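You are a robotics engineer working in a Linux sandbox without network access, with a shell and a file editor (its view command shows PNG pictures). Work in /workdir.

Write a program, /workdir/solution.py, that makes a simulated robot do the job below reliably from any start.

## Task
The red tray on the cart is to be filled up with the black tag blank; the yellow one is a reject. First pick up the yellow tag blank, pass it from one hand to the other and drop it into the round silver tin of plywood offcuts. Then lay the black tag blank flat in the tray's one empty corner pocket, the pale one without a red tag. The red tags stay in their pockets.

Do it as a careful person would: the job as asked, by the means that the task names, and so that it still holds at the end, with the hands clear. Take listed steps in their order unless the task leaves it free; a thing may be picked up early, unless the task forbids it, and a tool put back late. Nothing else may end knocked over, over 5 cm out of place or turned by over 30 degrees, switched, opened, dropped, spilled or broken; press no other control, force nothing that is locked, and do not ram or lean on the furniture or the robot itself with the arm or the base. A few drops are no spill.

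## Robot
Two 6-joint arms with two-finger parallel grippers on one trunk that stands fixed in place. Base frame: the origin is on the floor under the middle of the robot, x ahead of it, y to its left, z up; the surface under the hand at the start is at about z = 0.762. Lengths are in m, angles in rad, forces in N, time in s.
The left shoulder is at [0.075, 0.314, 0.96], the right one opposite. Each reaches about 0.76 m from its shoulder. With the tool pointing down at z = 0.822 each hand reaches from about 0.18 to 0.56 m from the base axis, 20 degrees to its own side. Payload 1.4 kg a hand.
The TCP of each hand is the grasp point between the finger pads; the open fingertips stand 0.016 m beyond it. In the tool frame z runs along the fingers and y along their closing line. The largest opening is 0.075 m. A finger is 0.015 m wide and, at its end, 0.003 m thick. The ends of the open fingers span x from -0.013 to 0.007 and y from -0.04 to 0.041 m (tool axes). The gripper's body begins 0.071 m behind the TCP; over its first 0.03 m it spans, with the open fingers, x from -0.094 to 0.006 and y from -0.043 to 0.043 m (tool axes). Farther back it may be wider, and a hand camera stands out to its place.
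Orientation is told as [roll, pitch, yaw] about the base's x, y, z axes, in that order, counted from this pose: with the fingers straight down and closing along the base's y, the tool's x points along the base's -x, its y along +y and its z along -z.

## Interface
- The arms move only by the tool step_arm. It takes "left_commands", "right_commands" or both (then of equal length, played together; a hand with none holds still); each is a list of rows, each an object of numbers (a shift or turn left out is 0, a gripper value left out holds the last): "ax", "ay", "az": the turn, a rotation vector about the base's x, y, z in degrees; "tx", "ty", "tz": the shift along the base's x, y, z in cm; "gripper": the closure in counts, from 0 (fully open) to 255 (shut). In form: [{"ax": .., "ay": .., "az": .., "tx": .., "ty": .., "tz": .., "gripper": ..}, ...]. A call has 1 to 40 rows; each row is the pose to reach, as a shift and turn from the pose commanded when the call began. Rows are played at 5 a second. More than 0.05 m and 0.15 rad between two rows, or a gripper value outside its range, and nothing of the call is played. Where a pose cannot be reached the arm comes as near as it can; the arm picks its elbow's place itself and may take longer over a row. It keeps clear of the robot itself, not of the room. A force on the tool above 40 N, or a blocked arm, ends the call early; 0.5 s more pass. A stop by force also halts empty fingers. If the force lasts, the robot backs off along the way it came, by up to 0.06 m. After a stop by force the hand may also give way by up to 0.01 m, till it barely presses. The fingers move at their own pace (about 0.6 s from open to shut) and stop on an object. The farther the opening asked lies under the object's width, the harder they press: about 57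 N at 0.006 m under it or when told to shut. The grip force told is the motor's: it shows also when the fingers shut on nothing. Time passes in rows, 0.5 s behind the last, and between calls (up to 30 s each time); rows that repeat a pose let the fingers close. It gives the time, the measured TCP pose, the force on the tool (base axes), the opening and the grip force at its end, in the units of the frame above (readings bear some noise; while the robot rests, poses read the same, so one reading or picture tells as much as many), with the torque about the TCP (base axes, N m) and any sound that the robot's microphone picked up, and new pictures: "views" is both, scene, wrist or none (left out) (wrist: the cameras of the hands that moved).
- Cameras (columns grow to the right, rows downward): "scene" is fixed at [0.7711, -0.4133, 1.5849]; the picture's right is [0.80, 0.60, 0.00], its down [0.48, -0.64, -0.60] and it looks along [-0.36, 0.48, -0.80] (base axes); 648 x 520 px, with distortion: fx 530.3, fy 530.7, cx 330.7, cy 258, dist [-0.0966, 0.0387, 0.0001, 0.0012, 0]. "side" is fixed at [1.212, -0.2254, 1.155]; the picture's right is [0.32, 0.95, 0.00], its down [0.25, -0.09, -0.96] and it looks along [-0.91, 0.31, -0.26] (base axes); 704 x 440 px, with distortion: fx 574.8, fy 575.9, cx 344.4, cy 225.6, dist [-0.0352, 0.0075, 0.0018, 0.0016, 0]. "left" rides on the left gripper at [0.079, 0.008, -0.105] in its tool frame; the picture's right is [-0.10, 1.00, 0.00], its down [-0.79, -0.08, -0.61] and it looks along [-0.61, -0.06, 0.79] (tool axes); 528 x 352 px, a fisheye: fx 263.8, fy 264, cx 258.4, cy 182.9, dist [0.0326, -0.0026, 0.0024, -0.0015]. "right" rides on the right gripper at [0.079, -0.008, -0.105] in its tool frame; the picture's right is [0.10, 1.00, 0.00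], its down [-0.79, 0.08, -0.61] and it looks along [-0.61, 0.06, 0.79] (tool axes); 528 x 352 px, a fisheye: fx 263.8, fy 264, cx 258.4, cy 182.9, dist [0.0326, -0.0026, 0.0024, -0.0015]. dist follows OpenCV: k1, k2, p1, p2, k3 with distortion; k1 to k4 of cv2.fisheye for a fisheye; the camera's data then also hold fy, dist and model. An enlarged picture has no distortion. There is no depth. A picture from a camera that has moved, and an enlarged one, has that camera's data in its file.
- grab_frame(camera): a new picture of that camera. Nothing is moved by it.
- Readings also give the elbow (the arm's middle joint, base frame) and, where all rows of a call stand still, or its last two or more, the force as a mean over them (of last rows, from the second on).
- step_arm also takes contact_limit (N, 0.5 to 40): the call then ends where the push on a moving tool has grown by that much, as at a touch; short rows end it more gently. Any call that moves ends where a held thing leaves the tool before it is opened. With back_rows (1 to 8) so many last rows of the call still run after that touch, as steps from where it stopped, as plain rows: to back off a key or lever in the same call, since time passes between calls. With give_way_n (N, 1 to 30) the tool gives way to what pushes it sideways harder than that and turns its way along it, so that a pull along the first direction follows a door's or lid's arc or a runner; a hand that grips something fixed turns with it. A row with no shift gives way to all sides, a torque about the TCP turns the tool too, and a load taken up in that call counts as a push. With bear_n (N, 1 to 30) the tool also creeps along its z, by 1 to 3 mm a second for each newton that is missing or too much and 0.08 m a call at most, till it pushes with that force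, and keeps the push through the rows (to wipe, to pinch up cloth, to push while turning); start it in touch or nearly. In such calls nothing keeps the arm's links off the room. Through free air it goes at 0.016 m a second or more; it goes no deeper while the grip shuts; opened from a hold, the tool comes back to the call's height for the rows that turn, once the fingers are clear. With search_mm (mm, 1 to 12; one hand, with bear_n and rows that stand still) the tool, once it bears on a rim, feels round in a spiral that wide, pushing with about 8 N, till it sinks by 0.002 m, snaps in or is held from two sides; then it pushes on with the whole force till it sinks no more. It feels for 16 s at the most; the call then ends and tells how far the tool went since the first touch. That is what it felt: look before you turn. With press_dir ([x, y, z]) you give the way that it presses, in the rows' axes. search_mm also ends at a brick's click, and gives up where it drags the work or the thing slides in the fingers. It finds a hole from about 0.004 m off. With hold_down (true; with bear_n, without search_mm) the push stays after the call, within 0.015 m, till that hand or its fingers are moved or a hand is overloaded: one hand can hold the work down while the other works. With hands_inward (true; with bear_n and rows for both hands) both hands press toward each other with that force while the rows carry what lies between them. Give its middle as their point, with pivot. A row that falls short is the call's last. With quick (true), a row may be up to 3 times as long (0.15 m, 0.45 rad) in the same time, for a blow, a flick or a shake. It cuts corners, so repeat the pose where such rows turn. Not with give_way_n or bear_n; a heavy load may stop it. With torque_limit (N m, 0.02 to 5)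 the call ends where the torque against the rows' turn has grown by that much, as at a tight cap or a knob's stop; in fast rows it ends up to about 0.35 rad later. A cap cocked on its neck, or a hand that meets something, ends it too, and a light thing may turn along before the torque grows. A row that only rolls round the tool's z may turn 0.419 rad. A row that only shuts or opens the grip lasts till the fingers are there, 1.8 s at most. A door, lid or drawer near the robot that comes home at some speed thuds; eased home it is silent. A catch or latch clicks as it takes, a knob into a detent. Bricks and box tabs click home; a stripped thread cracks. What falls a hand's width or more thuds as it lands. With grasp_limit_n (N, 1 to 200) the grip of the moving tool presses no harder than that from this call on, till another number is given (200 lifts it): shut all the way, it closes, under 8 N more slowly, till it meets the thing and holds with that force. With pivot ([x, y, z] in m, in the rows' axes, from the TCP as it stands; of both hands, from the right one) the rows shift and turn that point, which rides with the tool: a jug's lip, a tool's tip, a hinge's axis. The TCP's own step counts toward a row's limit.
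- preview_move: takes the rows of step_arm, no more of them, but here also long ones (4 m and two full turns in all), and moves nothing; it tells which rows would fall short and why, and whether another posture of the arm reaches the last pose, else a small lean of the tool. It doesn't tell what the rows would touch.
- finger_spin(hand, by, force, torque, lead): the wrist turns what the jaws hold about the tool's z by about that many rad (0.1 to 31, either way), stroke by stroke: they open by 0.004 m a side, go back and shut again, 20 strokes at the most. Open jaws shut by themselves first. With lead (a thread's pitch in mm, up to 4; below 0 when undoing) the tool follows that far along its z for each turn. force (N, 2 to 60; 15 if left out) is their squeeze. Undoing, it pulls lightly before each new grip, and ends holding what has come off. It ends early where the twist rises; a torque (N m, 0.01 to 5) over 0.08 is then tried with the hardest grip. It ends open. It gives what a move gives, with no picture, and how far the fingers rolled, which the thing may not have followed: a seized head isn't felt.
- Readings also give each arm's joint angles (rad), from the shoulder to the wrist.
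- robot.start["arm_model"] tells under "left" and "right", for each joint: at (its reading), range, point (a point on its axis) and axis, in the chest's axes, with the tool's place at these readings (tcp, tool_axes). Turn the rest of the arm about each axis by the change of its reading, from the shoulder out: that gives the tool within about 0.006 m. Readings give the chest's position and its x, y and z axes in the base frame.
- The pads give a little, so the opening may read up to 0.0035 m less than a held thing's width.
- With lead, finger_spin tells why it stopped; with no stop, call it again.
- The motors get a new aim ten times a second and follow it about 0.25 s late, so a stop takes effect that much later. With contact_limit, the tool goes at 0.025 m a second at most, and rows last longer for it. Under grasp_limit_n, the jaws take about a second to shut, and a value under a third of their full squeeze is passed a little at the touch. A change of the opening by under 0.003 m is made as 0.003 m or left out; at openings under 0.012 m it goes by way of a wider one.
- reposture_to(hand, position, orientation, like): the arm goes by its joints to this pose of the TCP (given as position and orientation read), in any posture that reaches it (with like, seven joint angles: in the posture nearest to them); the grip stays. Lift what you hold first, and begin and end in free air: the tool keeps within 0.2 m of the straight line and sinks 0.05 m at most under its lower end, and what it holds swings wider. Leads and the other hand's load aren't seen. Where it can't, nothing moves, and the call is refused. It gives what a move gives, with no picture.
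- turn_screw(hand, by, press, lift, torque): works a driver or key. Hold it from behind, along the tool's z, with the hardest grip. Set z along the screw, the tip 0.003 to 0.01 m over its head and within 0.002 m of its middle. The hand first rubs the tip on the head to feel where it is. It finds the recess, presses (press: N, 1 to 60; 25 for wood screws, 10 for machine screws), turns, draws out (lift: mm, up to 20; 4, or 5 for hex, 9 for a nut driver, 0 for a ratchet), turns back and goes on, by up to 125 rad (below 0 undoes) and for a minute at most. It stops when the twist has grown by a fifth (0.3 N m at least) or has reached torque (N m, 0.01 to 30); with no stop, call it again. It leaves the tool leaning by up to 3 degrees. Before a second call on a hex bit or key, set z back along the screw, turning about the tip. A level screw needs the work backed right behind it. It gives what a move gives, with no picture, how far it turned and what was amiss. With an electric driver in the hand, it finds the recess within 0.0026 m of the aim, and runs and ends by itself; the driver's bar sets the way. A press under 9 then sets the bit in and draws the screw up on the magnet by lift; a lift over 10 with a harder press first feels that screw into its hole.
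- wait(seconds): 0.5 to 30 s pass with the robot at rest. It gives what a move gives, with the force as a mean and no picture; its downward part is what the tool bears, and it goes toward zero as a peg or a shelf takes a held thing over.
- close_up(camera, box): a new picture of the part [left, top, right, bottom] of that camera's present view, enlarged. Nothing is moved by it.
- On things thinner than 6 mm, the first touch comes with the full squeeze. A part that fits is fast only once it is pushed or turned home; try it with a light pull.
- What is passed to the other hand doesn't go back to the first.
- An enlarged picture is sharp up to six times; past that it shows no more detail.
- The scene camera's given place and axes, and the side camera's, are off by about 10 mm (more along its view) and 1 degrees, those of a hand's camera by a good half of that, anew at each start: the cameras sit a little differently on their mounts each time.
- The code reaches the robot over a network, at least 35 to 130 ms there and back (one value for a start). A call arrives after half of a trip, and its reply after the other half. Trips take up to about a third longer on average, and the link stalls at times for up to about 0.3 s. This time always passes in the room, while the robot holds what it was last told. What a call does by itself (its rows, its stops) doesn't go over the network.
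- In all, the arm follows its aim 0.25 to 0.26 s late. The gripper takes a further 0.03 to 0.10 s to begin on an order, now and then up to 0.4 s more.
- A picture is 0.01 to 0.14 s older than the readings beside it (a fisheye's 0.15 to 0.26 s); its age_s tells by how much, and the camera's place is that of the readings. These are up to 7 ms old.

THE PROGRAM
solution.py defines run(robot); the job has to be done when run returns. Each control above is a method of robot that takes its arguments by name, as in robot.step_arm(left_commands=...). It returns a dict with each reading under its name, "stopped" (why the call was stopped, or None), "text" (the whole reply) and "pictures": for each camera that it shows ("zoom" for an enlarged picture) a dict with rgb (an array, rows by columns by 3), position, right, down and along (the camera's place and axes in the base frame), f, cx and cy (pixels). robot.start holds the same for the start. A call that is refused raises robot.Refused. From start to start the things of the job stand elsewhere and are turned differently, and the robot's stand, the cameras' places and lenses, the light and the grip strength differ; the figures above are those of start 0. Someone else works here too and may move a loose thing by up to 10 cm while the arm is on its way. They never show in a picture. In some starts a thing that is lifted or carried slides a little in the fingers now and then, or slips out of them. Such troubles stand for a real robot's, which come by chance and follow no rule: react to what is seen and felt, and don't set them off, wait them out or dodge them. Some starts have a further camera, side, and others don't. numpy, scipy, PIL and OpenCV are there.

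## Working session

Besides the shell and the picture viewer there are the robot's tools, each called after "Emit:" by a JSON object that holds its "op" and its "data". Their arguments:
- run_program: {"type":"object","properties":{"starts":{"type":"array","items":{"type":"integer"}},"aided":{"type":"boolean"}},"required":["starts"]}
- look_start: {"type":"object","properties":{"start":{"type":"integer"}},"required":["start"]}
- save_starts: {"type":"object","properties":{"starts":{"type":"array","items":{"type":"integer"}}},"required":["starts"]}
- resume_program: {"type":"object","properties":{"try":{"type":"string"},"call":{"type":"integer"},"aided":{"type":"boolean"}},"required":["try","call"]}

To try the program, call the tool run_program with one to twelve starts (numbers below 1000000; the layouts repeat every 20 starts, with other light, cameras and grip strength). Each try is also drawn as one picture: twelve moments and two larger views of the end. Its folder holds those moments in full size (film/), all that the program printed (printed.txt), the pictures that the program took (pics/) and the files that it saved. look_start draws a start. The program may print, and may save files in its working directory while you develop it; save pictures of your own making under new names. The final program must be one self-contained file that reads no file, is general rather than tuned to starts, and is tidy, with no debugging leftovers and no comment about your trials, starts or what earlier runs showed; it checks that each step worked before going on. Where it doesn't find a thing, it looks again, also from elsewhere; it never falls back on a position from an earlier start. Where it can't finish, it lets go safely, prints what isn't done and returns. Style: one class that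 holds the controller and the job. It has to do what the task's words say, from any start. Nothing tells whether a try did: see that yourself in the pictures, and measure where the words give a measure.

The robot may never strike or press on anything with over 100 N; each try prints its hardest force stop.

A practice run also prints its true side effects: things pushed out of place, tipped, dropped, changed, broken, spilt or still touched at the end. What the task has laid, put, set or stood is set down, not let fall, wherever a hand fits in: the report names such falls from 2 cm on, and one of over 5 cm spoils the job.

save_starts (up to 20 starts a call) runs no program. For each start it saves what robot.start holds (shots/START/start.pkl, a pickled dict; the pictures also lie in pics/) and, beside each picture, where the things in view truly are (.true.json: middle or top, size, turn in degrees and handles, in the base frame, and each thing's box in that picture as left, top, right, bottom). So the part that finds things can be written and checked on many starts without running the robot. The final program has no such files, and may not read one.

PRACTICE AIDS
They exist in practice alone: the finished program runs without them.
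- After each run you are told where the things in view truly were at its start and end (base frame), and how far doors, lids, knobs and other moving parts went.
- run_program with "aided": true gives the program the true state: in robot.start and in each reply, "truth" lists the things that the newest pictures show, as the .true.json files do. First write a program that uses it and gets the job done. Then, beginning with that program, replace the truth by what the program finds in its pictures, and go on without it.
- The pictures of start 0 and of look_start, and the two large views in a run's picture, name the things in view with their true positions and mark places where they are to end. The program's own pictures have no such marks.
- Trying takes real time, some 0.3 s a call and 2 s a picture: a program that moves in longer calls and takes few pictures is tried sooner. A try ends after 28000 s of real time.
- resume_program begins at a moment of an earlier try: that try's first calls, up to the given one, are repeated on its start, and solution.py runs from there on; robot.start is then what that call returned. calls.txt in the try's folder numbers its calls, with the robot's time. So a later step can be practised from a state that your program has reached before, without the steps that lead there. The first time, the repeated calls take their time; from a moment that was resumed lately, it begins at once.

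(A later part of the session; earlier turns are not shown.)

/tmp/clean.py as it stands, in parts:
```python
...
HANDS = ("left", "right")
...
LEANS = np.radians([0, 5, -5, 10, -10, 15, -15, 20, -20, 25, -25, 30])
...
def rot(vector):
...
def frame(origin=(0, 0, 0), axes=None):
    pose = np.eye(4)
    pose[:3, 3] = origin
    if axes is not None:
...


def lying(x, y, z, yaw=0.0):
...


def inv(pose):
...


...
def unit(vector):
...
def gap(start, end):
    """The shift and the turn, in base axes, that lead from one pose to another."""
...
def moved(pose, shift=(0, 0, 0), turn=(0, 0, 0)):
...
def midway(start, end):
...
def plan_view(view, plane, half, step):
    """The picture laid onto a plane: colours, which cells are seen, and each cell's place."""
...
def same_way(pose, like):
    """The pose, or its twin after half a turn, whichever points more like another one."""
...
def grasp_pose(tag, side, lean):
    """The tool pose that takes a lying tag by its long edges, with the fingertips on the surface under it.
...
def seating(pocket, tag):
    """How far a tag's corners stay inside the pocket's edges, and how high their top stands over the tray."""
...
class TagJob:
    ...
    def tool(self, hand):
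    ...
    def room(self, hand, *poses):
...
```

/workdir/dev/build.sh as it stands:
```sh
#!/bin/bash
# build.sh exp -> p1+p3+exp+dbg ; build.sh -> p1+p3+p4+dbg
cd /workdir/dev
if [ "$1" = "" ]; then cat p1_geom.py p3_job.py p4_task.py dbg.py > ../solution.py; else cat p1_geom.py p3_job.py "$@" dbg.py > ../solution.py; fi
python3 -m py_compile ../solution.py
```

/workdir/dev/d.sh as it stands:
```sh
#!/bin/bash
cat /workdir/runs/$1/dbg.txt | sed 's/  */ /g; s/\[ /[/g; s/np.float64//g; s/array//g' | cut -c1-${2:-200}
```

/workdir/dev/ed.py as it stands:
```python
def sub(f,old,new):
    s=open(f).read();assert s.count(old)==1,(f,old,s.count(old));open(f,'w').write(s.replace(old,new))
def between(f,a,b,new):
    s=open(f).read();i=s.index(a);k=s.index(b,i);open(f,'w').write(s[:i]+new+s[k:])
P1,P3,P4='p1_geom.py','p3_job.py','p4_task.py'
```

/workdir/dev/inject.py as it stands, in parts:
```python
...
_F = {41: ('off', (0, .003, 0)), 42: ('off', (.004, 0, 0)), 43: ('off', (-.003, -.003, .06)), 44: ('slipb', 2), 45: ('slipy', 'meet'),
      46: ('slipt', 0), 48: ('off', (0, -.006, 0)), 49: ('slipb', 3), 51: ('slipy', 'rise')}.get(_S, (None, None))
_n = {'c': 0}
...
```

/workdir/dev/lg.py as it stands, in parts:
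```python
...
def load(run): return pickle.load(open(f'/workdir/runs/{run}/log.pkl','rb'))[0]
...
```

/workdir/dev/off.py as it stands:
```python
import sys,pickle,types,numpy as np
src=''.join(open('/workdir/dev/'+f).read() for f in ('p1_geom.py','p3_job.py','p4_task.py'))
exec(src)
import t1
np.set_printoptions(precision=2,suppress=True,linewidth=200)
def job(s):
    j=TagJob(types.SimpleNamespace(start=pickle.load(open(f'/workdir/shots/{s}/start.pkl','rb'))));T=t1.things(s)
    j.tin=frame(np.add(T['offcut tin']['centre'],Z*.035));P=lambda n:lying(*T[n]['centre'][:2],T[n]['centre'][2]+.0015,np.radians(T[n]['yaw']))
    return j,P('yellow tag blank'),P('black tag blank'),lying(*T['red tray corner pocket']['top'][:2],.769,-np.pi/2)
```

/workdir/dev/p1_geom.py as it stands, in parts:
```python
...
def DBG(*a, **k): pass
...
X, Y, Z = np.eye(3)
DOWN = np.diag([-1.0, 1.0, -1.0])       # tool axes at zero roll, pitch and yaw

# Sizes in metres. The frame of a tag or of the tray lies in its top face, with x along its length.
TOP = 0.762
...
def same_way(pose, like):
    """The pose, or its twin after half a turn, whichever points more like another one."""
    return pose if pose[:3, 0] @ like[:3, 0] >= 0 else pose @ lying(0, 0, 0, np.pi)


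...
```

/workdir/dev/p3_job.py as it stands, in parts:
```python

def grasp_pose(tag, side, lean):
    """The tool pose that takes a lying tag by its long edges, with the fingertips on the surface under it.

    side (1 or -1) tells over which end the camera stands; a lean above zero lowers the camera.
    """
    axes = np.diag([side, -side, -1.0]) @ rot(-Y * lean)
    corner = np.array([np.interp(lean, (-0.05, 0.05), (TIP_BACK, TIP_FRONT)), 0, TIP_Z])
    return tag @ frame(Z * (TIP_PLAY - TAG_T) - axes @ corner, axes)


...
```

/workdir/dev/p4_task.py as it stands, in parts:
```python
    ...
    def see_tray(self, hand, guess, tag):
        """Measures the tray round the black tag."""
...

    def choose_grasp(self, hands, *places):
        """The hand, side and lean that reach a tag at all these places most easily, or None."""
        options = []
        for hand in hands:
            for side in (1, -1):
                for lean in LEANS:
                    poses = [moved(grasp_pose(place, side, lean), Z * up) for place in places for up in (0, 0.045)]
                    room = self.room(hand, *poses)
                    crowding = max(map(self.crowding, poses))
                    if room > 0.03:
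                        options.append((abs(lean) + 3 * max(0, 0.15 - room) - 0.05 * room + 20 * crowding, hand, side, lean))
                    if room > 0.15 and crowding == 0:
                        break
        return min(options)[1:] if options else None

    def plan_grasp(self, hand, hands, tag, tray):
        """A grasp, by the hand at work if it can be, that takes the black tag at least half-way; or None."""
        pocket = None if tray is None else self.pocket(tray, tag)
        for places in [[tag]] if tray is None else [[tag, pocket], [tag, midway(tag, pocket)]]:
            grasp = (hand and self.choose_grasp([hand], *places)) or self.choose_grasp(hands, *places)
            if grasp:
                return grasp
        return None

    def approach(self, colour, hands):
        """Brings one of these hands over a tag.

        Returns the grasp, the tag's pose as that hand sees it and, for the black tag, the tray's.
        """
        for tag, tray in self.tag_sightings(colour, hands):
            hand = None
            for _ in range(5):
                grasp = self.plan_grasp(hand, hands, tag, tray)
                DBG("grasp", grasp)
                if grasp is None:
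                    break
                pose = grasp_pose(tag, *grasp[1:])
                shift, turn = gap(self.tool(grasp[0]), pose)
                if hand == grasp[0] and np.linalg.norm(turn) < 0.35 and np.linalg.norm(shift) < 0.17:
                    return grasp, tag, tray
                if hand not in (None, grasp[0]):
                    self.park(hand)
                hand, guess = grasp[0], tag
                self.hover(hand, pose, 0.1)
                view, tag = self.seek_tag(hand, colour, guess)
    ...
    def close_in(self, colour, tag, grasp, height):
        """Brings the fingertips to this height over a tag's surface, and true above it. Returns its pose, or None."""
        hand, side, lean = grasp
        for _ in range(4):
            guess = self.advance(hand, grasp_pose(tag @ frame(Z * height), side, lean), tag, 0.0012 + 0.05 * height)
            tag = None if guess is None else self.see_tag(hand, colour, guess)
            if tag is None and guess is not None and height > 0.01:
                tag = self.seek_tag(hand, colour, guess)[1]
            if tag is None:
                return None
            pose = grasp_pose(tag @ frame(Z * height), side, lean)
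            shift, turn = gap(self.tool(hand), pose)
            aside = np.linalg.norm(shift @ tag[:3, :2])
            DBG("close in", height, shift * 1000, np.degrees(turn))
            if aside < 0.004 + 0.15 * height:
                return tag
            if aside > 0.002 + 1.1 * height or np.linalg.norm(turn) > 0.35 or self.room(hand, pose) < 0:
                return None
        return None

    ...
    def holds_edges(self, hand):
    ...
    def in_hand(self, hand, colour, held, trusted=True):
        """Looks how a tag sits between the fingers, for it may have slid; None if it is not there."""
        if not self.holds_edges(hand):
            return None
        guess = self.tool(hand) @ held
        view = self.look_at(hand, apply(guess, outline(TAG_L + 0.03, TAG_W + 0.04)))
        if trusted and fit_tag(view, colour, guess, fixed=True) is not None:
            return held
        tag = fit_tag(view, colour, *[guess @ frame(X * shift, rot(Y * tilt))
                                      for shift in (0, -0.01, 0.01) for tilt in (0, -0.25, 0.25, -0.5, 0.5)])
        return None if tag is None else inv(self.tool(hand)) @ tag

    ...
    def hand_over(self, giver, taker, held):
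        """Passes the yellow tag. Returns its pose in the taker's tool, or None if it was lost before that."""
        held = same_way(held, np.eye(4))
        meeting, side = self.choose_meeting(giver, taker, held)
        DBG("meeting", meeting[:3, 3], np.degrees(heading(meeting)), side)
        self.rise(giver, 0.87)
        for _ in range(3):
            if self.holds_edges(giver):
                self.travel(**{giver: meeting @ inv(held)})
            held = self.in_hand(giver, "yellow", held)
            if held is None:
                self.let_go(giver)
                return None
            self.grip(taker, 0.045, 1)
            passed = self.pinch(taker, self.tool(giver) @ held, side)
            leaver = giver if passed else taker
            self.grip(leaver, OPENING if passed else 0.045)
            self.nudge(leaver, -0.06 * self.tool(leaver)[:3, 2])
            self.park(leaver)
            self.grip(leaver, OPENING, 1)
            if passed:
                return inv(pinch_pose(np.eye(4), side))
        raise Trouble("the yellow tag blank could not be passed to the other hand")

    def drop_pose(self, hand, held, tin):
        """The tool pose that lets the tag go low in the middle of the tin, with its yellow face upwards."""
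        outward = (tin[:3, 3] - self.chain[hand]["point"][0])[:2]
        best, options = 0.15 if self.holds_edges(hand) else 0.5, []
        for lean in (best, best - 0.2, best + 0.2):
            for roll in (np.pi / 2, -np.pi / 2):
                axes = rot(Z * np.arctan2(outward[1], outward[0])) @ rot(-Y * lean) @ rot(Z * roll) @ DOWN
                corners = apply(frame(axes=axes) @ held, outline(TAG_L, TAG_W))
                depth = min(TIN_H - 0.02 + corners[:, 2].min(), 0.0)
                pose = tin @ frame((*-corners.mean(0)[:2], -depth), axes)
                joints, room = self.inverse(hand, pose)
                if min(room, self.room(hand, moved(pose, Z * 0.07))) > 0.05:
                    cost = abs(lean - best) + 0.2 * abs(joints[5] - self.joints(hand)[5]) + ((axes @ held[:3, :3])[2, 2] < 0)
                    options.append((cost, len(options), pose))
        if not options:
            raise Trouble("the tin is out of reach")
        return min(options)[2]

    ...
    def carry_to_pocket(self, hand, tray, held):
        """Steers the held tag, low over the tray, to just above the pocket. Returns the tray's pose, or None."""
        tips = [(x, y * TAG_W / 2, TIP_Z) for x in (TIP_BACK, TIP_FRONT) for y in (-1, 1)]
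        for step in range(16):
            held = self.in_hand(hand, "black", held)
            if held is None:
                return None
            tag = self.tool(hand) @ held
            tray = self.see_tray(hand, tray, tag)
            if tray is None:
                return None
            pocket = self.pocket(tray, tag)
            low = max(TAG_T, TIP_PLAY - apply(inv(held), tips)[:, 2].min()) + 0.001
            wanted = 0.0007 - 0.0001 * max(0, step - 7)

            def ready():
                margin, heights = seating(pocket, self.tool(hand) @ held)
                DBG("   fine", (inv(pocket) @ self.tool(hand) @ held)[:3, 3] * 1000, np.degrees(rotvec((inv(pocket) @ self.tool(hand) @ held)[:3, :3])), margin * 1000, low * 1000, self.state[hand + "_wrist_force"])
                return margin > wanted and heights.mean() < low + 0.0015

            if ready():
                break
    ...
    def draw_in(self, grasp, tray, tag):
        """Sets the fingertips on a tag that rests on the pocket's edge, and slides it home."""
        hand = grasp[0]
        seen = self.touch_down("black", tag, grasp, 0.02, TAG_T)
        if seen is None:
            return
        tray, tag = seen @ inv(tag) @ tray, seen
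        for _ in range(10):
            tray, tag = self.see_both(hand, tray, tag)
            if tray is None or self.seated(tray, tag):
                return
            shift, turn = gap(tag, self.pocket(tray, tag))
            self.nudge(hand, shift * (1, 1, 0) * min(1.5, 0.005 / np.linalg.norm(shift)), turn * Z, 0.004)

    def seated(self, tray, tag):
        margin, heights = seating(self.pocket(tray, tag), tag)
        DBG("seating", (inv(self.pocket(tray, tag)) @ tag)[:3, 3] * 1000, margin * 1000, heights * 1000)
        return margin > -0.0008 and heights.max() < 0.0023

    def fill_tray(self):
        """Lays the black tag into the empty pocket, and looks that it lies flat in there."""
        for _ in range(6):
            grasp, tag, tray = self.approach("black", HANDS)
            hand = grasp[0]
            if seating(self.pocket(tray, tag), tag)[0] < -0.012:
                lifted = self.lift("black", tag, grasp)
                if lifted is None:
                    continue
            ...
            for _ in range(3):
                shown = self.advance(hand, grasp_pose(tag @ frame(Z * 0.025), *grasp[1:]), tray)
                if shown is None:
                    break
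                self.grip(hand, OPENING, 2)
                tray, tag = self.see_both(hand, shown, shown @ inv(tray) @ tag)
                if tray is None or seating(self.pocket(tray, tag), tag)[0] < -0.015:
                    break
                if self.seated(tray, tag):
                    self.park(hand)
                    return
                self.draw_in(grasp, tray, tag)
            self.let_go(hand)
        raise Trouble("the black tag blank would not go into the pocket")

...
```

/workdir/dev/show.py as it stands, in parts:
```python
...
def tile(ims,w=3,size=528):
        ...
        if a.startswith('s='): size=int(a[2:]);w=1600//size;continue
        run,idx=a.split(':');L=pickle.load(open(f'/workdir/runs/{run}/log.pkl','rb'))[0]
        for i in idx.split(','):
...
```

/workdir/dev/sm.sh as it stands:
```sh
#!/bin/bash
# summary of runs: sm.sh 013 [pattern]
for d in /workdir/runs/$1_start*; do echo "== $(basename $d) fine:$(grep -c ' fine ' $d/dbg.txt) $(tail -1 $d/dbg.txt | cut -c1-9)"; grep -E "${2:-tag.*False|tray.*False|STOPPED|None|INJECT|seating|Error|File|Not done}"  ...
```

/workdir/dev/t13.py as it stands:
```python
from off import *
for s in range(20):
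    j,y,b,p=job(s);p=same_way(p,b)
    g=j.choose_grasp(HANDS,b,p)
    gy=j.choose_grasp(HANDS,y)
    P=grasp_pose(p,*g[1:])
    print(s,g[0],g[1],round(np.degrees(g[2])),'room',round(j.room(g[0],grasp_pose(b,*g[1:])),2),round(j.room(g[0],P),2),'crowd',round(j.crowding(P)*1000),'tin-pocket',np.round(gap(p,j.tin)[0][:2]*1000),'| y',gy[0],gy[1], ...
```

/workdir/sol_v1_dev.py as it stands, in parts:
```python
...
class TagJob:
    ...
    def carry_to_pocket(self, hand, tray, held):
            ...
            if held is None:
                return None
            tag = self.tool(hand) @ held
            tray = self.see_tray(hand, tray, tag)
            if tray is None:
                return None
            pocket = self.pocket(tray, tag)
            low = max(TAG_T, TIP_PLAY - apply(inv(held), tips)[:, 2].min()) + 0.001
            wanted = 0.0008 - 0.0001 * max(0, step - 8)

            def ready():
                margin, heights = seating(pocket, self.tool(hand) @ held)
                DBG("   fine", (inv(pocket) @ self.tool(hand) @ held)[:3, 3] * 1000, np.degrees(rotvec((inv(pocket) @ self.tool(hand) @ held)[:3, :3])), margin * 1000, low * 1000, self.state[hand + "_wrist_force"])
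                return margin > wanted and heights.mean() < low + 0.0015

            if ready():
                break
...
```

```bash
cd /workdir/dev; cat > e4.py <<'E'
from ed import *
sub(P4,'''        """Steers the held tag, low over the tray, to just above the pocket. Returns the tray's pose, or None."""
''','''        """Steers the held tag, low over the tray, to just above the pocket. Returns the tray's pose, or None.

        It aims a little away from the camera, in whose slanting view the tag's near end seems to have more room.
        """
''')
sub(P4,'''            tag = self.tool(hand) @ held
            tray = self.see_tray(hand, tray, tag)
            if tray is None:
                return None
            pocket = self.pocket(tray, tag)
''','''            tag = self.tool(hand) @ held
            tray = self.see_tray(hand, tray, tag)
            if tray is None:
                return None
            pocket = self.pocket(tray, self.tool(hand)) @ frame(-X * 0.0003)
''')
sub(P4,"wanted = 0.0007 - 0.0001 * max(0, step - 7)","wanted = 0.0008 - 0.0001 * max(0, step - 8)")
sub(P4,'''            held = self.in_hand(hand, "black", held)
            if held is None:
                return None
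''','''            held = self.in_hand(hand, "black", held)
            if held is None:
                return None
''')
sub(P4,'''        """Looks how a tag sits between the fingers, for it may have slid; None if it is not there."""
        if not self.holds_edges(hand):
            return None
''','''        """Looks how a tag sits between the fingers, for it may have slid; None if it is not there."""
        if not self.holds_edges(hand):
            return None
        held = same_way(held, np.eye(4))
''')
sub(P4,'''        held = same_way(held, np.eye(4))
        meeting, side''','''        meeting, side''')
sub(P4,'''            if tray is None or self.seated(tray, tag):
                return
            shift, turn = gap(tag, self.pocket(tray, tag))
''','''            if tray is None or self.seated(hand, tray, tag):
                return
            shift, turn = gap(tag, self.pocket(tray, tag))
            shift += 0.03 * (tag[:3, 2] - tray[:3, 2])      # and downhill
''')
between(P4,"    def seated(self","    def fill_tray",'''    def seated(self, hand, tray, tag):
        """Whether a tag lies flat in the pocket. The end nearer to the camera shows best, and is judged closest."""
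        tag = same_way(tag, self.tool(hand))
        margin, heights = seating(self.pocket(tray, tag), tag)
        DBG("seating", (inv(self.pocket(tray, tag)) @ tag)[:3, 3] * 1000, margin * 1000, heights * 1000)
        return margin > -0.0008 and heights.max() < 0.0023 and heights[1:3].mean() < 0.001

''')
sub(P4,"if self.seated(tray, tag):","if self.seated(hand, tray, tag):")
sub('inject.py',"51: ('slipy', 'rise')}","51: ('slipy', 'rise'), 125: ('off', (.002, 0, 0)), 129: ('off', (.0023, 0, 0)), 121: ('off', (.0022, 0, 0)), 127: ('off', (.0024, 0, 0)), 122: ('off', (-.0017, 0, 0)), 128: ('off', (0.0021, .0, 0))}")
E
python3 e4.py; grep -n "held, lay\|lifted\|lay @" p4_task.py; sed -n '/def lift/,/def let_go/p' p4_task.py
```

```text
396:            lifted = self.lift("yellow", tag, grasp)
397:            if lifted is None:
399:            held = lifted[0]
487:                lifted = self.lift("black", tag, grasp)
488:                if lifted is None:
490:                held, lay = lifted
491:                tray = lay @ inv(tag) @ tray
    def lift(self, colour, tag, grasp):
        """Grips a lying tag and lifts it a little. Returns its pose in the tool and where it lay, or None."""
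        hand = grasp[0]
        tag = self.touch_down(colour, tag, grasp, 0.058)
        if tag is not None:
            self.nudge(hand, Z * 0.001)
            self.grip(hand, 0, 6)
            held = self.in_hand(hand, colour, inv(self.tool(hand)) @ tag, False)
            DBG("gripped", self.opening(hand), self.state[hand + "_wrist_force"])
            if held is not None:
                self.reach(hand, moved(self.tool(hand), Z * CARRY), step=0.008)
                held = self.in_hand(hand, colour, held, False)
            if held is not None and np.linalg.norm((self.tool(hand) @ held)[:3, 3] - tag[:3, 3]) > 0.4 * CARRY:
                return held, tag
        self.let_go(hand)
        return None

    def let_go(self, hand):
```

```bash
cd /workdir/dev; cat > e5.py <<'E'
from ed import *
between(P3,"def grasp_pose(tag, side, lean):","    corner = np.array",'''def grasp_pose(tag, lean):
    """The tool pose that takes a lying tag by its long edges, with the fingertips on the surface under it.

    The camera stands over the tag's front end; a lean above zero lowers it.
    """
    axes = np.diag([1.0, -1.0, -1.0]) @ rot(-Y * lean)
''')
sub(P1,"DOWN = np.diag([-1.0, 1.0, -1.0])       # tool axes at zero roll, pitch and yaw\n","DOWN = np.diag([-1.0, 1.0, -1.0])       # tool axes at zero roll, pitch and yaw\nHALF_TURN = np.diag([-1.0, -1.0, 1.0, 1.0])\n")
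sub(P1,"else pose @ lying(0, 0, 0, np.pi)","else pose @ HALF_TURN")
sub(P1,"with x along its length.","with x towards its front end.")
between(P4,"    def choose_grasp(","    def approach(",'''    def choose_grasp(self, hands, *places):
        """The grasp, a hand and a lean, that reaches a tag at all these places most easily; or None.

        With it comes the tag's pose at the first place, with the end under the camera as its front.
        """
        options = []
        for hand, facing in itertools.product(hands, (np.eye(4), HALF_TURN)):
            for lean in LEANS:
                poses = [moved(grasp_pose(place @ facing, lean), Z * up) for place in places for up in (0, 0.045)]
                room = self.room(hand, *poses)
                crowding = max(map(self.crowding, poses))
                if room > 0.03:
                    cost = abs(lean) + 3 * max(0, 0.15 - room) - 0.05 * room + 20 * crowding
                    options.append((cost, len(options), (hand, lean), places[0] @ facing))
                if room > 0.15 and crowding == 0:
                    break
        return min(options)[2:] if options else None

    def plan_grasp(self, hand, hands, tag, tray):
        """Chooses a grasp, by the hand at work if it can be, that takes the black tag at least half-way."""
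        pocket = None if tray is None else self.pocket(tray, tag)
        for places in [[tag]] if tray is None else [[tag, pocket], [tag, midway(tag, pocket)]]:
            choice = (hand and self.choose_grasp([hand], *places)) or self.choose_grasp(hands, *places)
            if choice:
                return choice
        return None, tag

''')
sub(P4,"grasp = self.plan_grasp(hand, hands, tag, tray)","grasp, tag = self.plan_grasp(hand, hands, tag, tray)")
sub(P4,"pose = grasp_pose(tag, *grasp[1:])","pose = grasp_pose(tag, grasp[1])")
s=open(P4).read()
s=s.replace("hand, side, lean = grasp","hand, lean = grasp").replace(", side, lean)",", lean)").replace("*grasp[1:])","grasp[1])")
open(P4,'w').write(s)
sub(P4,"        held = same_way(held, np.eye(4))\n","")
sub(P4,"self.seated(hand, tray, tag):\n                return\n","self.seated(tray, tag):\n                return\n")
sub(P4,"if self.seated(hand, tray, tag):","if self.seated(tray, tag):")
sub(P4,'''    def seated(self, hand, tray, tag):
        """Whether a tag lies flat in the pocket. The end nearer to the camera shows best, and is judged closest."""
        tag = same_way(tag, self.tool(hand))
''','''    def seated(self, tray, tag):
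        """Whether a tag lies flat in the pocket. Its front end is seen best, and so judged most closely."""
''')
sub(P4,"self.pocket(tray, self.tool(hand)) @ frame(-X * 0.0003)","self.pocket(tray, tag) @ frame(-X * 0.0003)")
sub(P4,"in whose slanting view the tag's near end seems","in whose slanting view the tag's front end seems")
sub('t13.py',"g=j.choose_grasp(HANDS,b,p)","g,b=j.choose_grasp(HANDS,b,p);p=same_way(p,b)")
sub('t13.py',"gy=j.choose_grasp(HANDS,y)","gy,_=j.choose_grasp(HANDS,y)")
s=open('t13.py').read().replace("g[1],round(np.degrees(g[2]))","round(np.degrees(g[1]))").replace("gy[1],round(np.degrees(gy[2]))","round(np.degrees(gy[1]))");open('t13.py','w').write(s)
E
python3 e5.py; grep -n "side\b" p4_task.py | head -30; grep -n "grasp_pose" p4_task.py | cut -c1-150; python3 t13.py | cut -c1-60 | head -7; ./build.sh p4_task.py inject.py
```

```text
6:        for camera in ("scene", "side"):
189:            aside = np.linalg.norm(shift @ tag[:3, :2])
191:            if aside < 0.004 + 0.15 * height:
193:            if aside > 0.002 + 1.1 * height or np.linalg.norm(turn) > 0.35 or self.room(hand, pose) < 0:
198:        """Sets the fingertips down beside a tag, or on it, measuring it anew at each stage. Returns its pose."""
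285:                    for side in (1, -1) if room > 0 else ():
286:                        both = min(room, self.room(taker, *(pinch_pose(tag, side, away) for away in (0, 1.3))))
289:                            options.append((min(both, 0.3) - 5 * crowding + x - 0.2 * abs(y), len(options), tag, side))
294:    def pinch(self, taker, tag, side):
296:        self.travel(**{taker: pinch_pose(tag, side, 1.3)})
299:            if not self.reach(taker, pinch_pose(tag, side, away)):
308:        level = pinch_pose(tag @ frame(X * 0.035), side)
309:        if not (self.reach(taker, level) and self.reach(taker, pinch_pose(tag, side), 0.002, step=0.012)):
319:        meeting, side = self.choose_meeting(giver, taker, held)
320:        DBG("meeting", meeting[:3, 3], np.degrees(heading(meeting)), side)
330:            passed = self.pinch(taker, self.tool(giver) @ held, side)
337:                return inv(pinch_pose(np.eye(4), side))
126:                poses = [moved(grasp_pose(place @ facing, lean), Z * up) for place in places for up in (0, 0.045)]
157:                pose = grasp_pose(tag, grasp[1])
181:            guess = self.advance(hand, grasp_pose(tag @ frame(Z * height), lean), tag, 0.0012 + 0.05 * height)
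187:            pose = grasp_pose(tag @ frame(Z * height), lean)
203:            elif self.tool(hand)[2, 3] < grasp_pose(tag, lean)[2, 3] + height - 0.005:
210:            shift, turn = gap(self.tool(hand), grasp_pose(tag @ frame(Z * above), lean))
456:        pose = grasp_pose(self.pocket(self.tray, tag), grasp[1])
504:                shown = self.advance(hand, grasp_pose(tag @ frame(Z * 0.025), grasp[1]), tray)
0 left 0 room 0.65 0.44 crowd 0 tin-pocket [ 147. -146.] | y
1 left 0 room 0.8 0.56 crowd 0 tin-pocket [  79. -230.] | y 
2 right 0 room 0.55 0.85 crowd 0 tin-pocket [  78. -224.] | 
3 left 0 room 0.72 0.7 crowd 0 tin-pocket [   2. -200.] | y 
4 left 0 room 0.74 0.64 crowd 7 tin-pocket [ -14. -145.] | y
5 left 10 room 0.6 0.28 crowd 0 tin-pocket [  33. -137.] | y
6 right 0 room 0.31 0.75 crowd 0 tin-pocket [ 124. -223.] | 
```

Emit:
{"op": "run_program", "data": {"starts": [125,129,121,127,122,128]}}

```text
start 125: the program ran to its end; ended at 212 s after 197 calls; force stops 0; side effects: none; picture: runs/021_start125/film.png
truly, at the start (base frame, m): yellow tag blank middle [0.405, 0.453, 0.764], turned 163.0 degrees; offcut tin middle [0.445, -0.211, 0.797], turned 5.0 degrees; black tag blank middle [0.436, 0.05, 0.771], turned -90.0 degrees; red tray corner pocket top [0.412, -0.074, 0.766], turned -90.0 degrees; red tag blank middle [0.413, 0.174, 0.768], turned -90.0 degrees; red tag blank middle [0.413, 0.009, 0.768], turned -90.0 degrees; red tag blank middle [0.413, 0.091, 0.768], turned -90.0 degrees; red tag blank middle [0.468, 0.174, 0.768], turned -90.0 degrees; plywood offcut middle [0.416, -0.194, 0.769], turned -121.0 degrees; red tag blank middle [0.467, -0.074, 0.768], turned -90.0 degrees; red tag blank middle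 [0.468, 0.009, 0.768], turned -90.0 degrees; red tag blank middle [0.468, 0.091, 0.768], turned -90.0 degrees; plywood offcut middle [0.419, -0.233, 0.769], turned -49.0 degrees; plywood offcut middle [0.458, -0.242, 0.769], turned 23.0 degrees; red tray middle [0.506, 0.05, 0.765], turned -90.0 degrees; red tag blank middle [0.545, 0.174, 0.768], turned -90.0 degrees
truly, at the end (base frame, m): yellow tag blank middle [0.432, -0.212, 0.774], turned -167.0 degrees; offcut tin middle [0.445, -0.211, 0.797], turned 5.0 degrees; black tag blank middle [0.413, -0.075, 0.768], turned -90.0 degrees; red tray corner pocket top [0.412, -0.074, 0.766], turned -90.0 degrees; plywood offcut middle [0.419, -0.233, 0.769], turned -49.0 degrees
[204|153] seating [ 0.6   0.14 -0.12] 0.818 [ 0.13 -0.18 -0.36 -0.05]
Done: the yellow tag blank is in the tin, and the black one lies in the tray's corner pocket.

start 129: the program ran to its end; ended at 187 s after 189 calls; force stops 0; side effects: none; picture: runs/021_start129/film.png
truly, at the start (base frame, m): yellow tag blank middle [0.356, 0.395, 0.764], turned -136.0 degrees; offcut tin middle [0.495, -0.175, 0.797], turned 64.0 degrees; black tag blank middle [0.451, 0.1, 0.771], turned -90.0 degrees; red tray corner pocket top [0.427, -0.024, 0.766], turned -90.0 degrees; red tag blank middle [0.428, 0.224, 0.768], turned -90.0 degrees; red tag blank middle [0.428, 0.141, 0.768], turned -90.0 degrees; red tag blank middle [0.428, 0.059, 0.768], turned -90.0 degrees; red tag blank middle [0.483, 0.224, 0.768], turned -90.0 degrees; red tag blank middle [0.483, 0.141, 0.768], turned -90.0 degrees; red tag blank middle [0.482, -0.024, 0.768], turned -90.0 degrees; plywood offcut middle [0.47, -0.152, 0.769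], turned -134.0 degrees; plywood offcut middle [0.465, -0.191, 0.769], turned -62.0 degrees; red tag blank middle [0.483, 0.059, 0.768], turned -90.0 degrees; plywood offcut middle [0.51, -0.144, 0.769], turned 154.0 degrees; red tray middle [0.521, 0.1, 0.765], turned -90.0 degrees; plywood offcut middle [0.501, -0.209, 0.769], turned 10.0 degrees
truly, at the end (base frame, m): yellow tag blank middle [0.495, -0.182, 0.774], turned 174.0 degrees; offcut tin middle [0.495, -0.175, 0.797], turned 64.0 degrees; black tag blank middle [0.427, -0.022, 0.768], turned -90.0 degrees; red tray corner pocket top [0.428, -0.024, 0.766], turned -90.0 degrees; red tag blank middle [0.428, 0.224, 0.768], turned -90.0 degrees
[178|141] seating [ 1.15  0.18 -0.2 ] 0.242 [ 0.18 -0.43 -0.57  0.04]
Done: the yellow tag blank is in the tin, and the black one lies in the tray's corner pocket.

start 121: the program ran to its end; ended at 172 s after 168 calls; force stops 0; side effects: none; picture: runs/021_start121/film.png
truly, at the start (base frame, m): yellow tag blank middle [0.404, 0.485, 0.764], turned -100.0 degrees; offcut tin middle [0.42, -0.254, 0.797], turned -10.0 degrees; black tag blank middle [0.365, 0.1, 0.771], turned -90.0 degrees; red tray corner pocket top [0.341, -0.024, 0.766], turned -90.0 degrees; plywood offcut middle [0.425, -0.288, 0.769], turned 8.0 degrees; plywood offcut middle [0.389, -0.269, 0.769], turned -64.0 degrees; plywood offcut middle [0.453, -0.26, 0.769], turned 80.0 degrees; plywood offcut middle [0.396, -0.23, 0.769], turned -136.0 degrees; plywood offcut middle [0.436, -0.224, 0.769], turned 152.0 degrees; red tag blank middle [0.342, 0.224, 0.768], turned -90.0 degrees; red tag blank middle [0.341, 0.141, 0.768], turned -90.0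 degrees; red tag blank middle [0.396, 0.224, 0.768], turned -90.0 degrees; red tag blank middle [0.397, 0.141, 0.768], turned -90.0 degrees; red tag blank middle [0.342, 0.059, 0.768], turned -90.0 degrees; red tag blank middle [0.397, -0.024, 0.768], turned -90.0 degrees; red tag blank middle [0.396, 0.059, 0.768], turned -90.0 degrees
truly, at the end (base frame, m): yellow tag blank middle [0.408, -0.258, 0.774], turned -170.0 degrees; offcut tin middle [0.42, -0.254, 0.797], turned -10.0 degrees; black tag blank middle [0.342, -0.023, 0.768], turned -90.0 degrees; red tray corner pocket top [0.342, -0.024, 0.766], turned -90.0 degrees; red tag blank middle [0.342, 0.224, 0.768], turned -90.0 degrees; red tag blank middle [0.397, 0.224, 0.768], turned -90.0 degrees; plywood offcut middle [0.425, -0.289, 0.769], turned 5.0 degrees
[163|120] seating [ 0.35 -0.45 -0.31] 0.985 [-0.38 -0.89 -0.24  0.27]
Done: the yellow tag blank is in the tin, and the black one lies in the tray's corner pocket.

start 127: the program ran to its end; ended at 195 s after 188 calls; force stops 0; side effects: none; picture: runs/021_start127/film.png
truly, at the start (base frame, m): yellow tag blank middle [0.485, 0.493, 0.764], turned 158.0 degrees; offcut tin middle [0.466, -0.268, 0.797], turned -6.0 degrees; black tag blank middle [0.45, 0.139, 0.771], turned -90.0 degrees; red tray corner pocket top [0.427, 0.015, 0.766], turned -90.0 degrees; red tag blank middle [0.427, 0.18, 0.768], turned -90.0 degrees; red tag blank middle [0.427, 0.263, 0.768], turned -90.0 degrees; red tag blank middle [0.427, 0.098, 0.768], turned -90.0 degrees; red tag blank middle [0.482, 0.18, 0.768], turned -90.0 degrees; red tag blank middle [0.482, 0.263, 0.768], turned -90.0 degrees; red tag blank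 middle [0.482, 0.098, 0.768], turned -90.0 degrees; red tag blank middle [0.482, 0.015, 0.768], turned -90.0 degrees; plywood offcut middle [0.441, -0.246, 0.769], turned -132.0 degrees; red tray middle [0.52, 0.139, 0.765], turned -90.0 degrees; plywood offcut middle [0.437, -0.285, 0.769], turned -60.0 degrees; red tag blank middle [0.559, 0.18, 0.768], turned -90.0 degrees; red tag blank middle [0.559, 0.263, 0.768], turned -90.0 degrees
truly, at the end (base frame, m): yellow tag blank middle [0.467, -0.265, 0.774], turned -173.0 degrees; offcut tin middle [0.466, -0.268, 0.797], turned -6.0 degrees; black tag blank middle [0.427, 0.015, 0.768], turned -90.0 degrees; red tray corner pocket top [0.427, 0.015, 0.766], turned -90.0 degrees; red tag blank middle [0.427, 0.263, 0.768], turned -90.0 degrees; plywood offcut middle [0.437, -0.285, 0.769], turned -60.0 degrees; plywood offcut middle [0.473, -0.301, 0.769], turned 12.0 degrees; plywood offcut middle [0.441, -0.246, 0.769], turned -132.0 degrees; red tag blank middle [0.482, 0.263, 0.768], turned -90.0 degrees
[187|128] seating [-0.19 -0.64 -0.46] 0.781 [-0.04 -1.05 -0.88  0.12]
Done: the yellow tag blank is in the tin, and the black one lies in the tray's corner pocket.

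start 122: the program ran to its end; ended at 201 s after 169 calls; force stops 0; side effects: none; picture: runs/021_start122/film.png
truly, at the start (base frame, m): yellow tag blank middle [0.279, 0.326, 0.764], turned 104.0 degrees; offcut tin middle [0.454, -0.374, 0.797], turned 9.0 degrees; black tag blank middle [0.4, -0.026, 0.771], turned -90.0 degrees; red tray corner pocket top [0.376, -0.15, 0.766], turned -90.0 degrees; red tag blank middle [0.377, 0.098, 0.768], turned -90.0 degrees; red tag blank middle [0.377, 0.015, 0.768], turned -90.0 degrees; red tag blank middle [0.376, -0.067, 0.768], turned -90.0 degrees; red tag blank middle [0.431, -0.15, 0.768], turned -90.0 degrees; red tag blank middle [0.432, 0.098, 0.768], turned -90.0 degrees; red tag blank middle [0.431, -0.067, 0.768], turned -90.0 degrees; red tag blank middle [0.432, 0.015, 0.768], turned -90.0 degrees; red tag blank middle [0.508, -0.15, 0.768], turned -90.0 degrees; red tray middle [0.47, -0.026, 0.765], turned -90.0 degrees; red tag blank middle [0.508, -0.067, 0.768], turned -90.0 degrees; red tag blank middle [0.509, 0.098, 0.768], turned -90.0 degrees; plywood offcut middle [0.424, -0.359, 0.769], turned -117.0 degrees
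truly, at the end (base frame, m): yellow tag blank middle [0.446, -0.366, 0.774], turned -11.0 degrees; offcut tin middle [0.454, -0.374, 0.797], turned 9.0 degrees; black tag blank middle [0.376, -0.149, 0.768], turned -90.0 degrees; red tray corner pocket top [0.376, -0.15, 0.766], turned -90.0 degrees; plywood offcut middle [0.43, -0.398, 0.769], turned -45.0 degrees; plywood offcut middle [0.423, -0.359, 0.769], turned -117.0 degrees; plywood offcut middle [0.472, -0.409, 0.769], turned 13.0 degrees
[194|122] seating [-1.13 -0.26  0.  ] 0.361 [ 0.08  0.25 -0.08 -0.25]
Done: the yellow tag blank is in the tin, and the black one lies in the tray's corner pocket.

start 128: the program ran to its end; ended at 180 s after 175 calls; force stops 0; side effects: none; picture: runs/021_start128/film.png
truly, at the start (base frame, m): yellow tag blank middle [0.373, 0.5, 0.764], turned -134.0 degrees; offcut tin middle [0.474, -0.267, 0.797], turned -35.0 degrees; black tag blank middle [0.381, 0.1, 0.771], turned -90.0 degrees; red tray corner pocket top [0.357, -0.024, 0.766], turned -90.0 degrees; plywood offcut middle [0.44, -0.268, 0.769], turned -89.0 degrees; plywood offcut middle [0.464, -0.3, 0.769], turned -17.0 degrees; plywood offcut middle [0.463, -0.235, 0.769], turned -161.0 degrees; plywood offcut middle [0.502, -0.286, 0.769], turned 55.0 degrees; plywood offcut middle [0.501, -0.246, 0.769], turned 127.0 degrees; red tag blank middle [0.357, 0.141, 0.768], turned -90.0 degrees; red tag blank middle [0.358, 0.224, 0.768], turned -90.0 degrees; red tag blank middle [0.358, 0.059, 0.768], turned -90.0 degrees; red tag blank middle [0.413, 0.141, 0.768], turned -90.0 degrees; red tag blank middle [0.412, 0.224, 0.768], turned -90.0 degrees; red tag blank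 middle [0.413, -0.024, 0.768], turned -90.0 degrees; red tag blank middle [0.412, 0.059, 0.768], turned -90.0 degrees
truly, at the end (base frame, m): yellow tag blank middle [0.464, -0.27, 0.774], turned -159.0 degrees; offcut tin middle [0.474, -0.267, 0.797], turned -35.0 degrees; black tag blank middle [0.356, -0.024, 0.768], turned -90.0 degrees; red tray corner pocket top [0.358, -0.024, 0.766], turned -90.0 degrees; red tag blank middle [0.358, 0.224, 0.768], turned -90.0 degrees; plywood offcut middle [0.464, -0.3, 0.769], turned -17.0 degrees; red tag blank middle [0.413, 0.224, 0.768], turned -90.0 degrees
[172|130] seating [-0.59  1.59 -0.65] -0.167 [-0.2  -1.15 -1.1  -0.14]
Done: the yellow tag blank is in the tin, and the black one lies in the tray's corner pocket.
```

```bash
cd /workdir/dev; ./sm.sh 021 "seating|STOPPED|Error" 12;  for s in 125 129 121 127 122 128; do grep " fine " ../runs/021_start$s/dbg.txt | tail -1 | sed 's/  */ /g'; done
```

```text
== 021_start121 fine:7 Done: the
[145|92] seating [1.77 -0.36 1.05] -0.302 [-0.29 2.06 2.39 0.05]
[154|108] seating [1.73 -0.41 1.04] -0.303 [-0.55 1.85 2.62 0.22]
[156|111] seating [1.75 -0.4 1. ] -0.303 [-0.37 1.99 2.36 0.01]
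[157|114] seating [1.71 -0.42 0.98] -0.25 [-0.33 2.01 2.29 -0.05]
[158|117] seating [0.75 -0.59 -0.18] 0.747 [-0.7 -0.9 0.34 0.54]
[163|120] seating [0.35 -0.45 -0.31] 0.985 [-0.38 -0.89 -0.24 0.27]
== 021_start122 fine:21 Done: the
[194|122] seating [-1.13 -0.26 0. ] 0.361 [0.08 0.25 -0.08 -0.25]
== 021_start125 fine:45 Done: the
[204|153] seating [0.6 0.14 -0.12] 0.818 [0.13 -0.18 -0.36 -0.05]
== 021_start127 fine:7 Done: the
[170|100] seating [1.72 -0.12 0.98] -0.222 [-0.22 2.08 2.17 -0.13]
[178|116] seating [1.7 -0.08 0.8 ] -0.22 [-0.42 1.97 2.03 -0.36]
[180|119] seating [1.7 -0.12 0.83] -0.22 [-0.63 2.03 2.29 -0.37]
[182|122] seating [1.62 -0.15 0.82] -0.135 [-0.44 1.95 2.08 -0.32]
[183|125] seating [0.24 -0.4 -0.42] 1.087 [-0.24 -0.86 -0.6 0.02]
[187|128] seating [-0.19 -0.64 -0.46] 0.781 [-0.04 -1.05 -0.88 0.12]
== 021_start128 fine:13 Done: the
[153|99] seating [1.35 -0.79 0.81] 0.144 [-0.47 1.58 2.09 0.04]
[162|115] seating [1.41 -0.69 0.84] 0.1 [-0.39 1.83 2.07 -0.14]
[163|118] seating [1.44 -0.74 0.93] 0.066 [-0.27 2.01 2.12 -0.15]
[165|121] seating [1.37 -0.74 0.91] 0.134 [-0.28 1.96 2.09 -0.14]
[166|124] seating [1.24 -0.73 0.83] 0.266 [-0.38 1.74 2.04 -0.08]
[167|127] seating [-0.33 -0.22 -0.56] 1.111 [-0.03 -1.13 -1.1 0.01]
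[172|130] seating [-0.59 1.59 -0.65] -0.167 [-0.2 -1.15 -1.1 -0.14]
== 021_start129 fine:27 Done: the
[162|119] seating [1.45 0.26 1.06] -0.034 [-0.11 2.35 2.24 -0.22]
[172|135] seating [1.44 0.32 1.24] -0.036 [-0.09 2.79 2.56 -0.31]
[173|138] seating [1.04 0.17 -0.95] 0.355 [-0.33 -0.57 -1.57 -1.33]
[178|141] seating [1.15 0.18 -0.2 ] 0.242 [0.18 -0.43 -0.57 0.04]
[199|150] fine [-0.63 -0.36 4.97] [-0.05 0.05 -0.08] 0.837 4.0 [-3.4, -1.6, 0.1]
[158|116] fine [-0.29 0.31 3.61] [-0.16 -0.21 -0.3 ] 0.99 4.0 [1.3, -1.3, -0.1]
[141|89] fine [ 0.19 -0.32 5.4 ] [-0.26 -0.14 0.06] 1.143 4.0 [-1.4, 3.0, 0.9]
[165|97] fine [-0.19 -0.07 2.7 ] [-0.06 -0.34 -0.16] 1.247 4.0 [4.3, -2.3, 0.7]
[189|119] fine [-0.14 -0.56 3.67] [ 0.08 -0.24 -0.02] 0.921 4.0 [-4.8, -3.2, 0.3]
[149|96] fine [-0.37 -0.6 4.93] [-0.41 -0.18 0.01] 0.89 4.0 [-1.3, 0.5, -0.2]
```

```bash
cd /workdir/dev
python3 - <<'E'
import json,glob
f=glob.glob('/workdir/shots/19/pics/*scene*.true.json')[0]
d=json.load(open(f))
for t in (d if isinstance(d,list) else d.get('things',d)):
    if 'plywood' in str(t) or 'tin' in str(t.get('name','')): print({k:v for k,v in t.items() if k!='box'})
E
./d.sh 019_start79 | grep -n "release\|  tin\| tin \|yellow area" | cut -c1-140
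```

```text
{'name': 'offcut tin', 'centre': [0.484, -0.294, 0.797], 'size': [0.12, 0.12, 0.07], 'yaw': 86.0, 'tilt': 0, 'foot_top_z': [0.762, 0.832]}
{'name': 'plywood offcut', 'centre': [0.462, -0.32, 0.769], 'size': [0.03, 0.018, 0.006], 'yaw': -40.0, 'tilt': 0, 'foot_top_z': [0.766, 0.772]}
{'name': 'plywood offcut', 'centre': [0.517, -0.286, 0.769], 'size': [0.03, 0.018, 0.006], 'yaw': 104.0, 'tilt': 0, 'foot_top_z': [0.766, 0.772]}
{'name': 'plywood offcut', 'centre': [0.502, -0.323, 0.769], 'size': [0.03, 0.018, 0.006], 'yaw': 32.0, 'tilt': 0, 'foot_top_z': [0.766, 0.772]}
2:[4|1] tin sighting [502. -294. 832.]
41:[101|40] tin [486.99 -298.1 829.31] [2.41 2.95] 89 120 True
42:[104|41] tin [487.35 -293.04 829.46] [2.86 3.2 ] 82 99 True
43:[105|42] tin [487.9 -292.28 829.33] [2.8 2.69] 81 92 True
44:[107|43] tin [488.75 -291.84 828.8 ] [2.79 0.57] 67 84 True
45:[107|44] release [-2.29 -2.04 -1.23] [-0.5, 0.3, 3.7]
46:[109|45] tin [487.81 -290.23 827.45] [0.73 2.68] 75 86 True
47:[109|46] released [0.3, 0.1, 2.3] False
48:[114|47] tin [499.43 -294.34 806.45] [7.25 -5.26] 56 120 False
49:[114|48] tin [486.91 -297.87 829.78] [2.07 3.45] 101 115 True
50:[121|49] yellow area 1.365
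```

```bash
cd /workdir/dev; python3 show.py s=400 019_start79:40,43,45,48
```

```text
(no output)
```

View /workdir/dev/v.png

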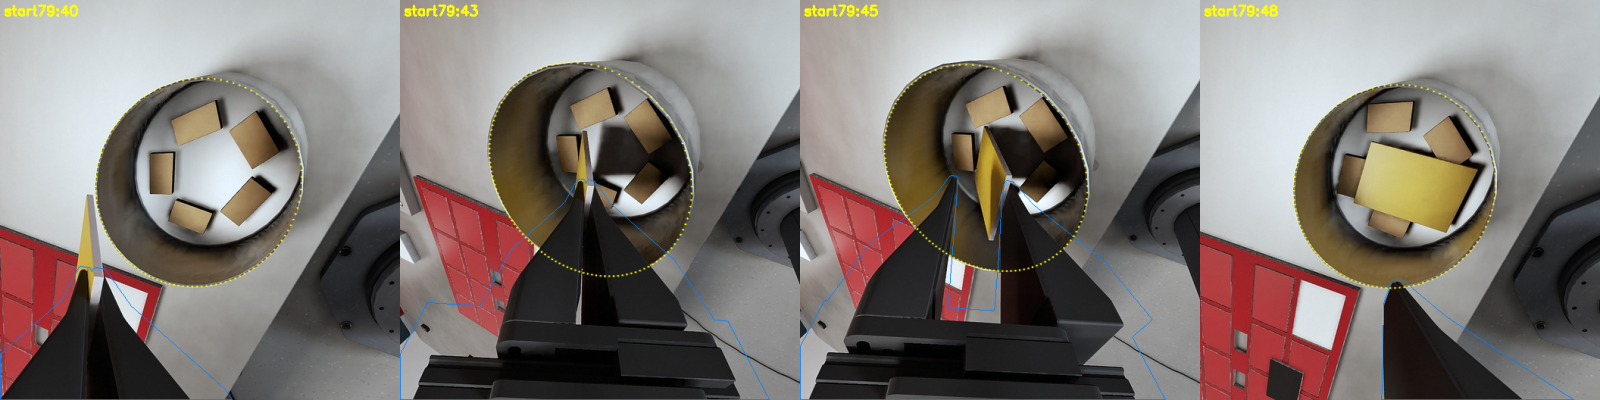

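```bash
cd /workdir/dev; cat > e6.py <<'E'
from ed import *
between(P4,"    def drop_pose(","        for lean in (best,",'''    def drop_pose(self, hand, held, tin):
        """The tool pose that lets the tag go low in the tin, with its yellow face upwards.

        A tag that hangs from the fingers is let go beyond the middle, to topple back over the offcuts.
        """
        outward = unit((tin[:3, 3] - self.chain[hand]["point"][0])[:2])
        best, beyond = (0.15, 0.0) if self.holds_edges(hand) else (0.5, 0.012)
        options = []
''')
sub(P4,"frame((*-corners.mean(0)[:2], -depth), axes)","frame((*(outward * beyond - corners.mean(0)[:2]), -depth), axes)")
E
python3 e6.py; ./build.sh
cat > t20.py <<'E'
import pickle,sys,glob
from show import *
ims=[]
for d in sorted(glob.glob(f'/workdir/runs/{sys.argv[1]}_start*')):
    L=pickle.load(open(d+'/log.pkl','rb'))[0]
    r=[i for i,(a,k,_) in enumerate(L) if a[0]=='release'][-1]
    T=[i for i,(a,k,_) in enumerate(L) if a[0]=='  tin' and a[-1]]
    for i in ([i for i in T if i<r][0],T[-1]):
        k=L[i][1];v=dict(k['view'],rgb=k['view']['rgb'].astype(np.float32),free=k['view']['free'].astype(np.float32))
        P=np.array(k['points']);c=P.mean(0);x=unit(P[0]-c);y=unit(P[30]-c)
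        rgb,seen,_=plan_view(v,frame(c,np.c_[x,y,np.cross(x,y)])@frame(-Z*.06),.062,.00062)
        im=np.ascontiguousarray(rgb[::-1,:,::-1].clip(0,255).astype(np.uint8));cv2.putText(im,d.split('start')[-1],(3,14),0,.5,(0,0,255),1);ims.append(im)
cv2.imwrite('v.png',tile(ims,8,200))
E
python3 t20.py 020
```

```text
(no output)
```

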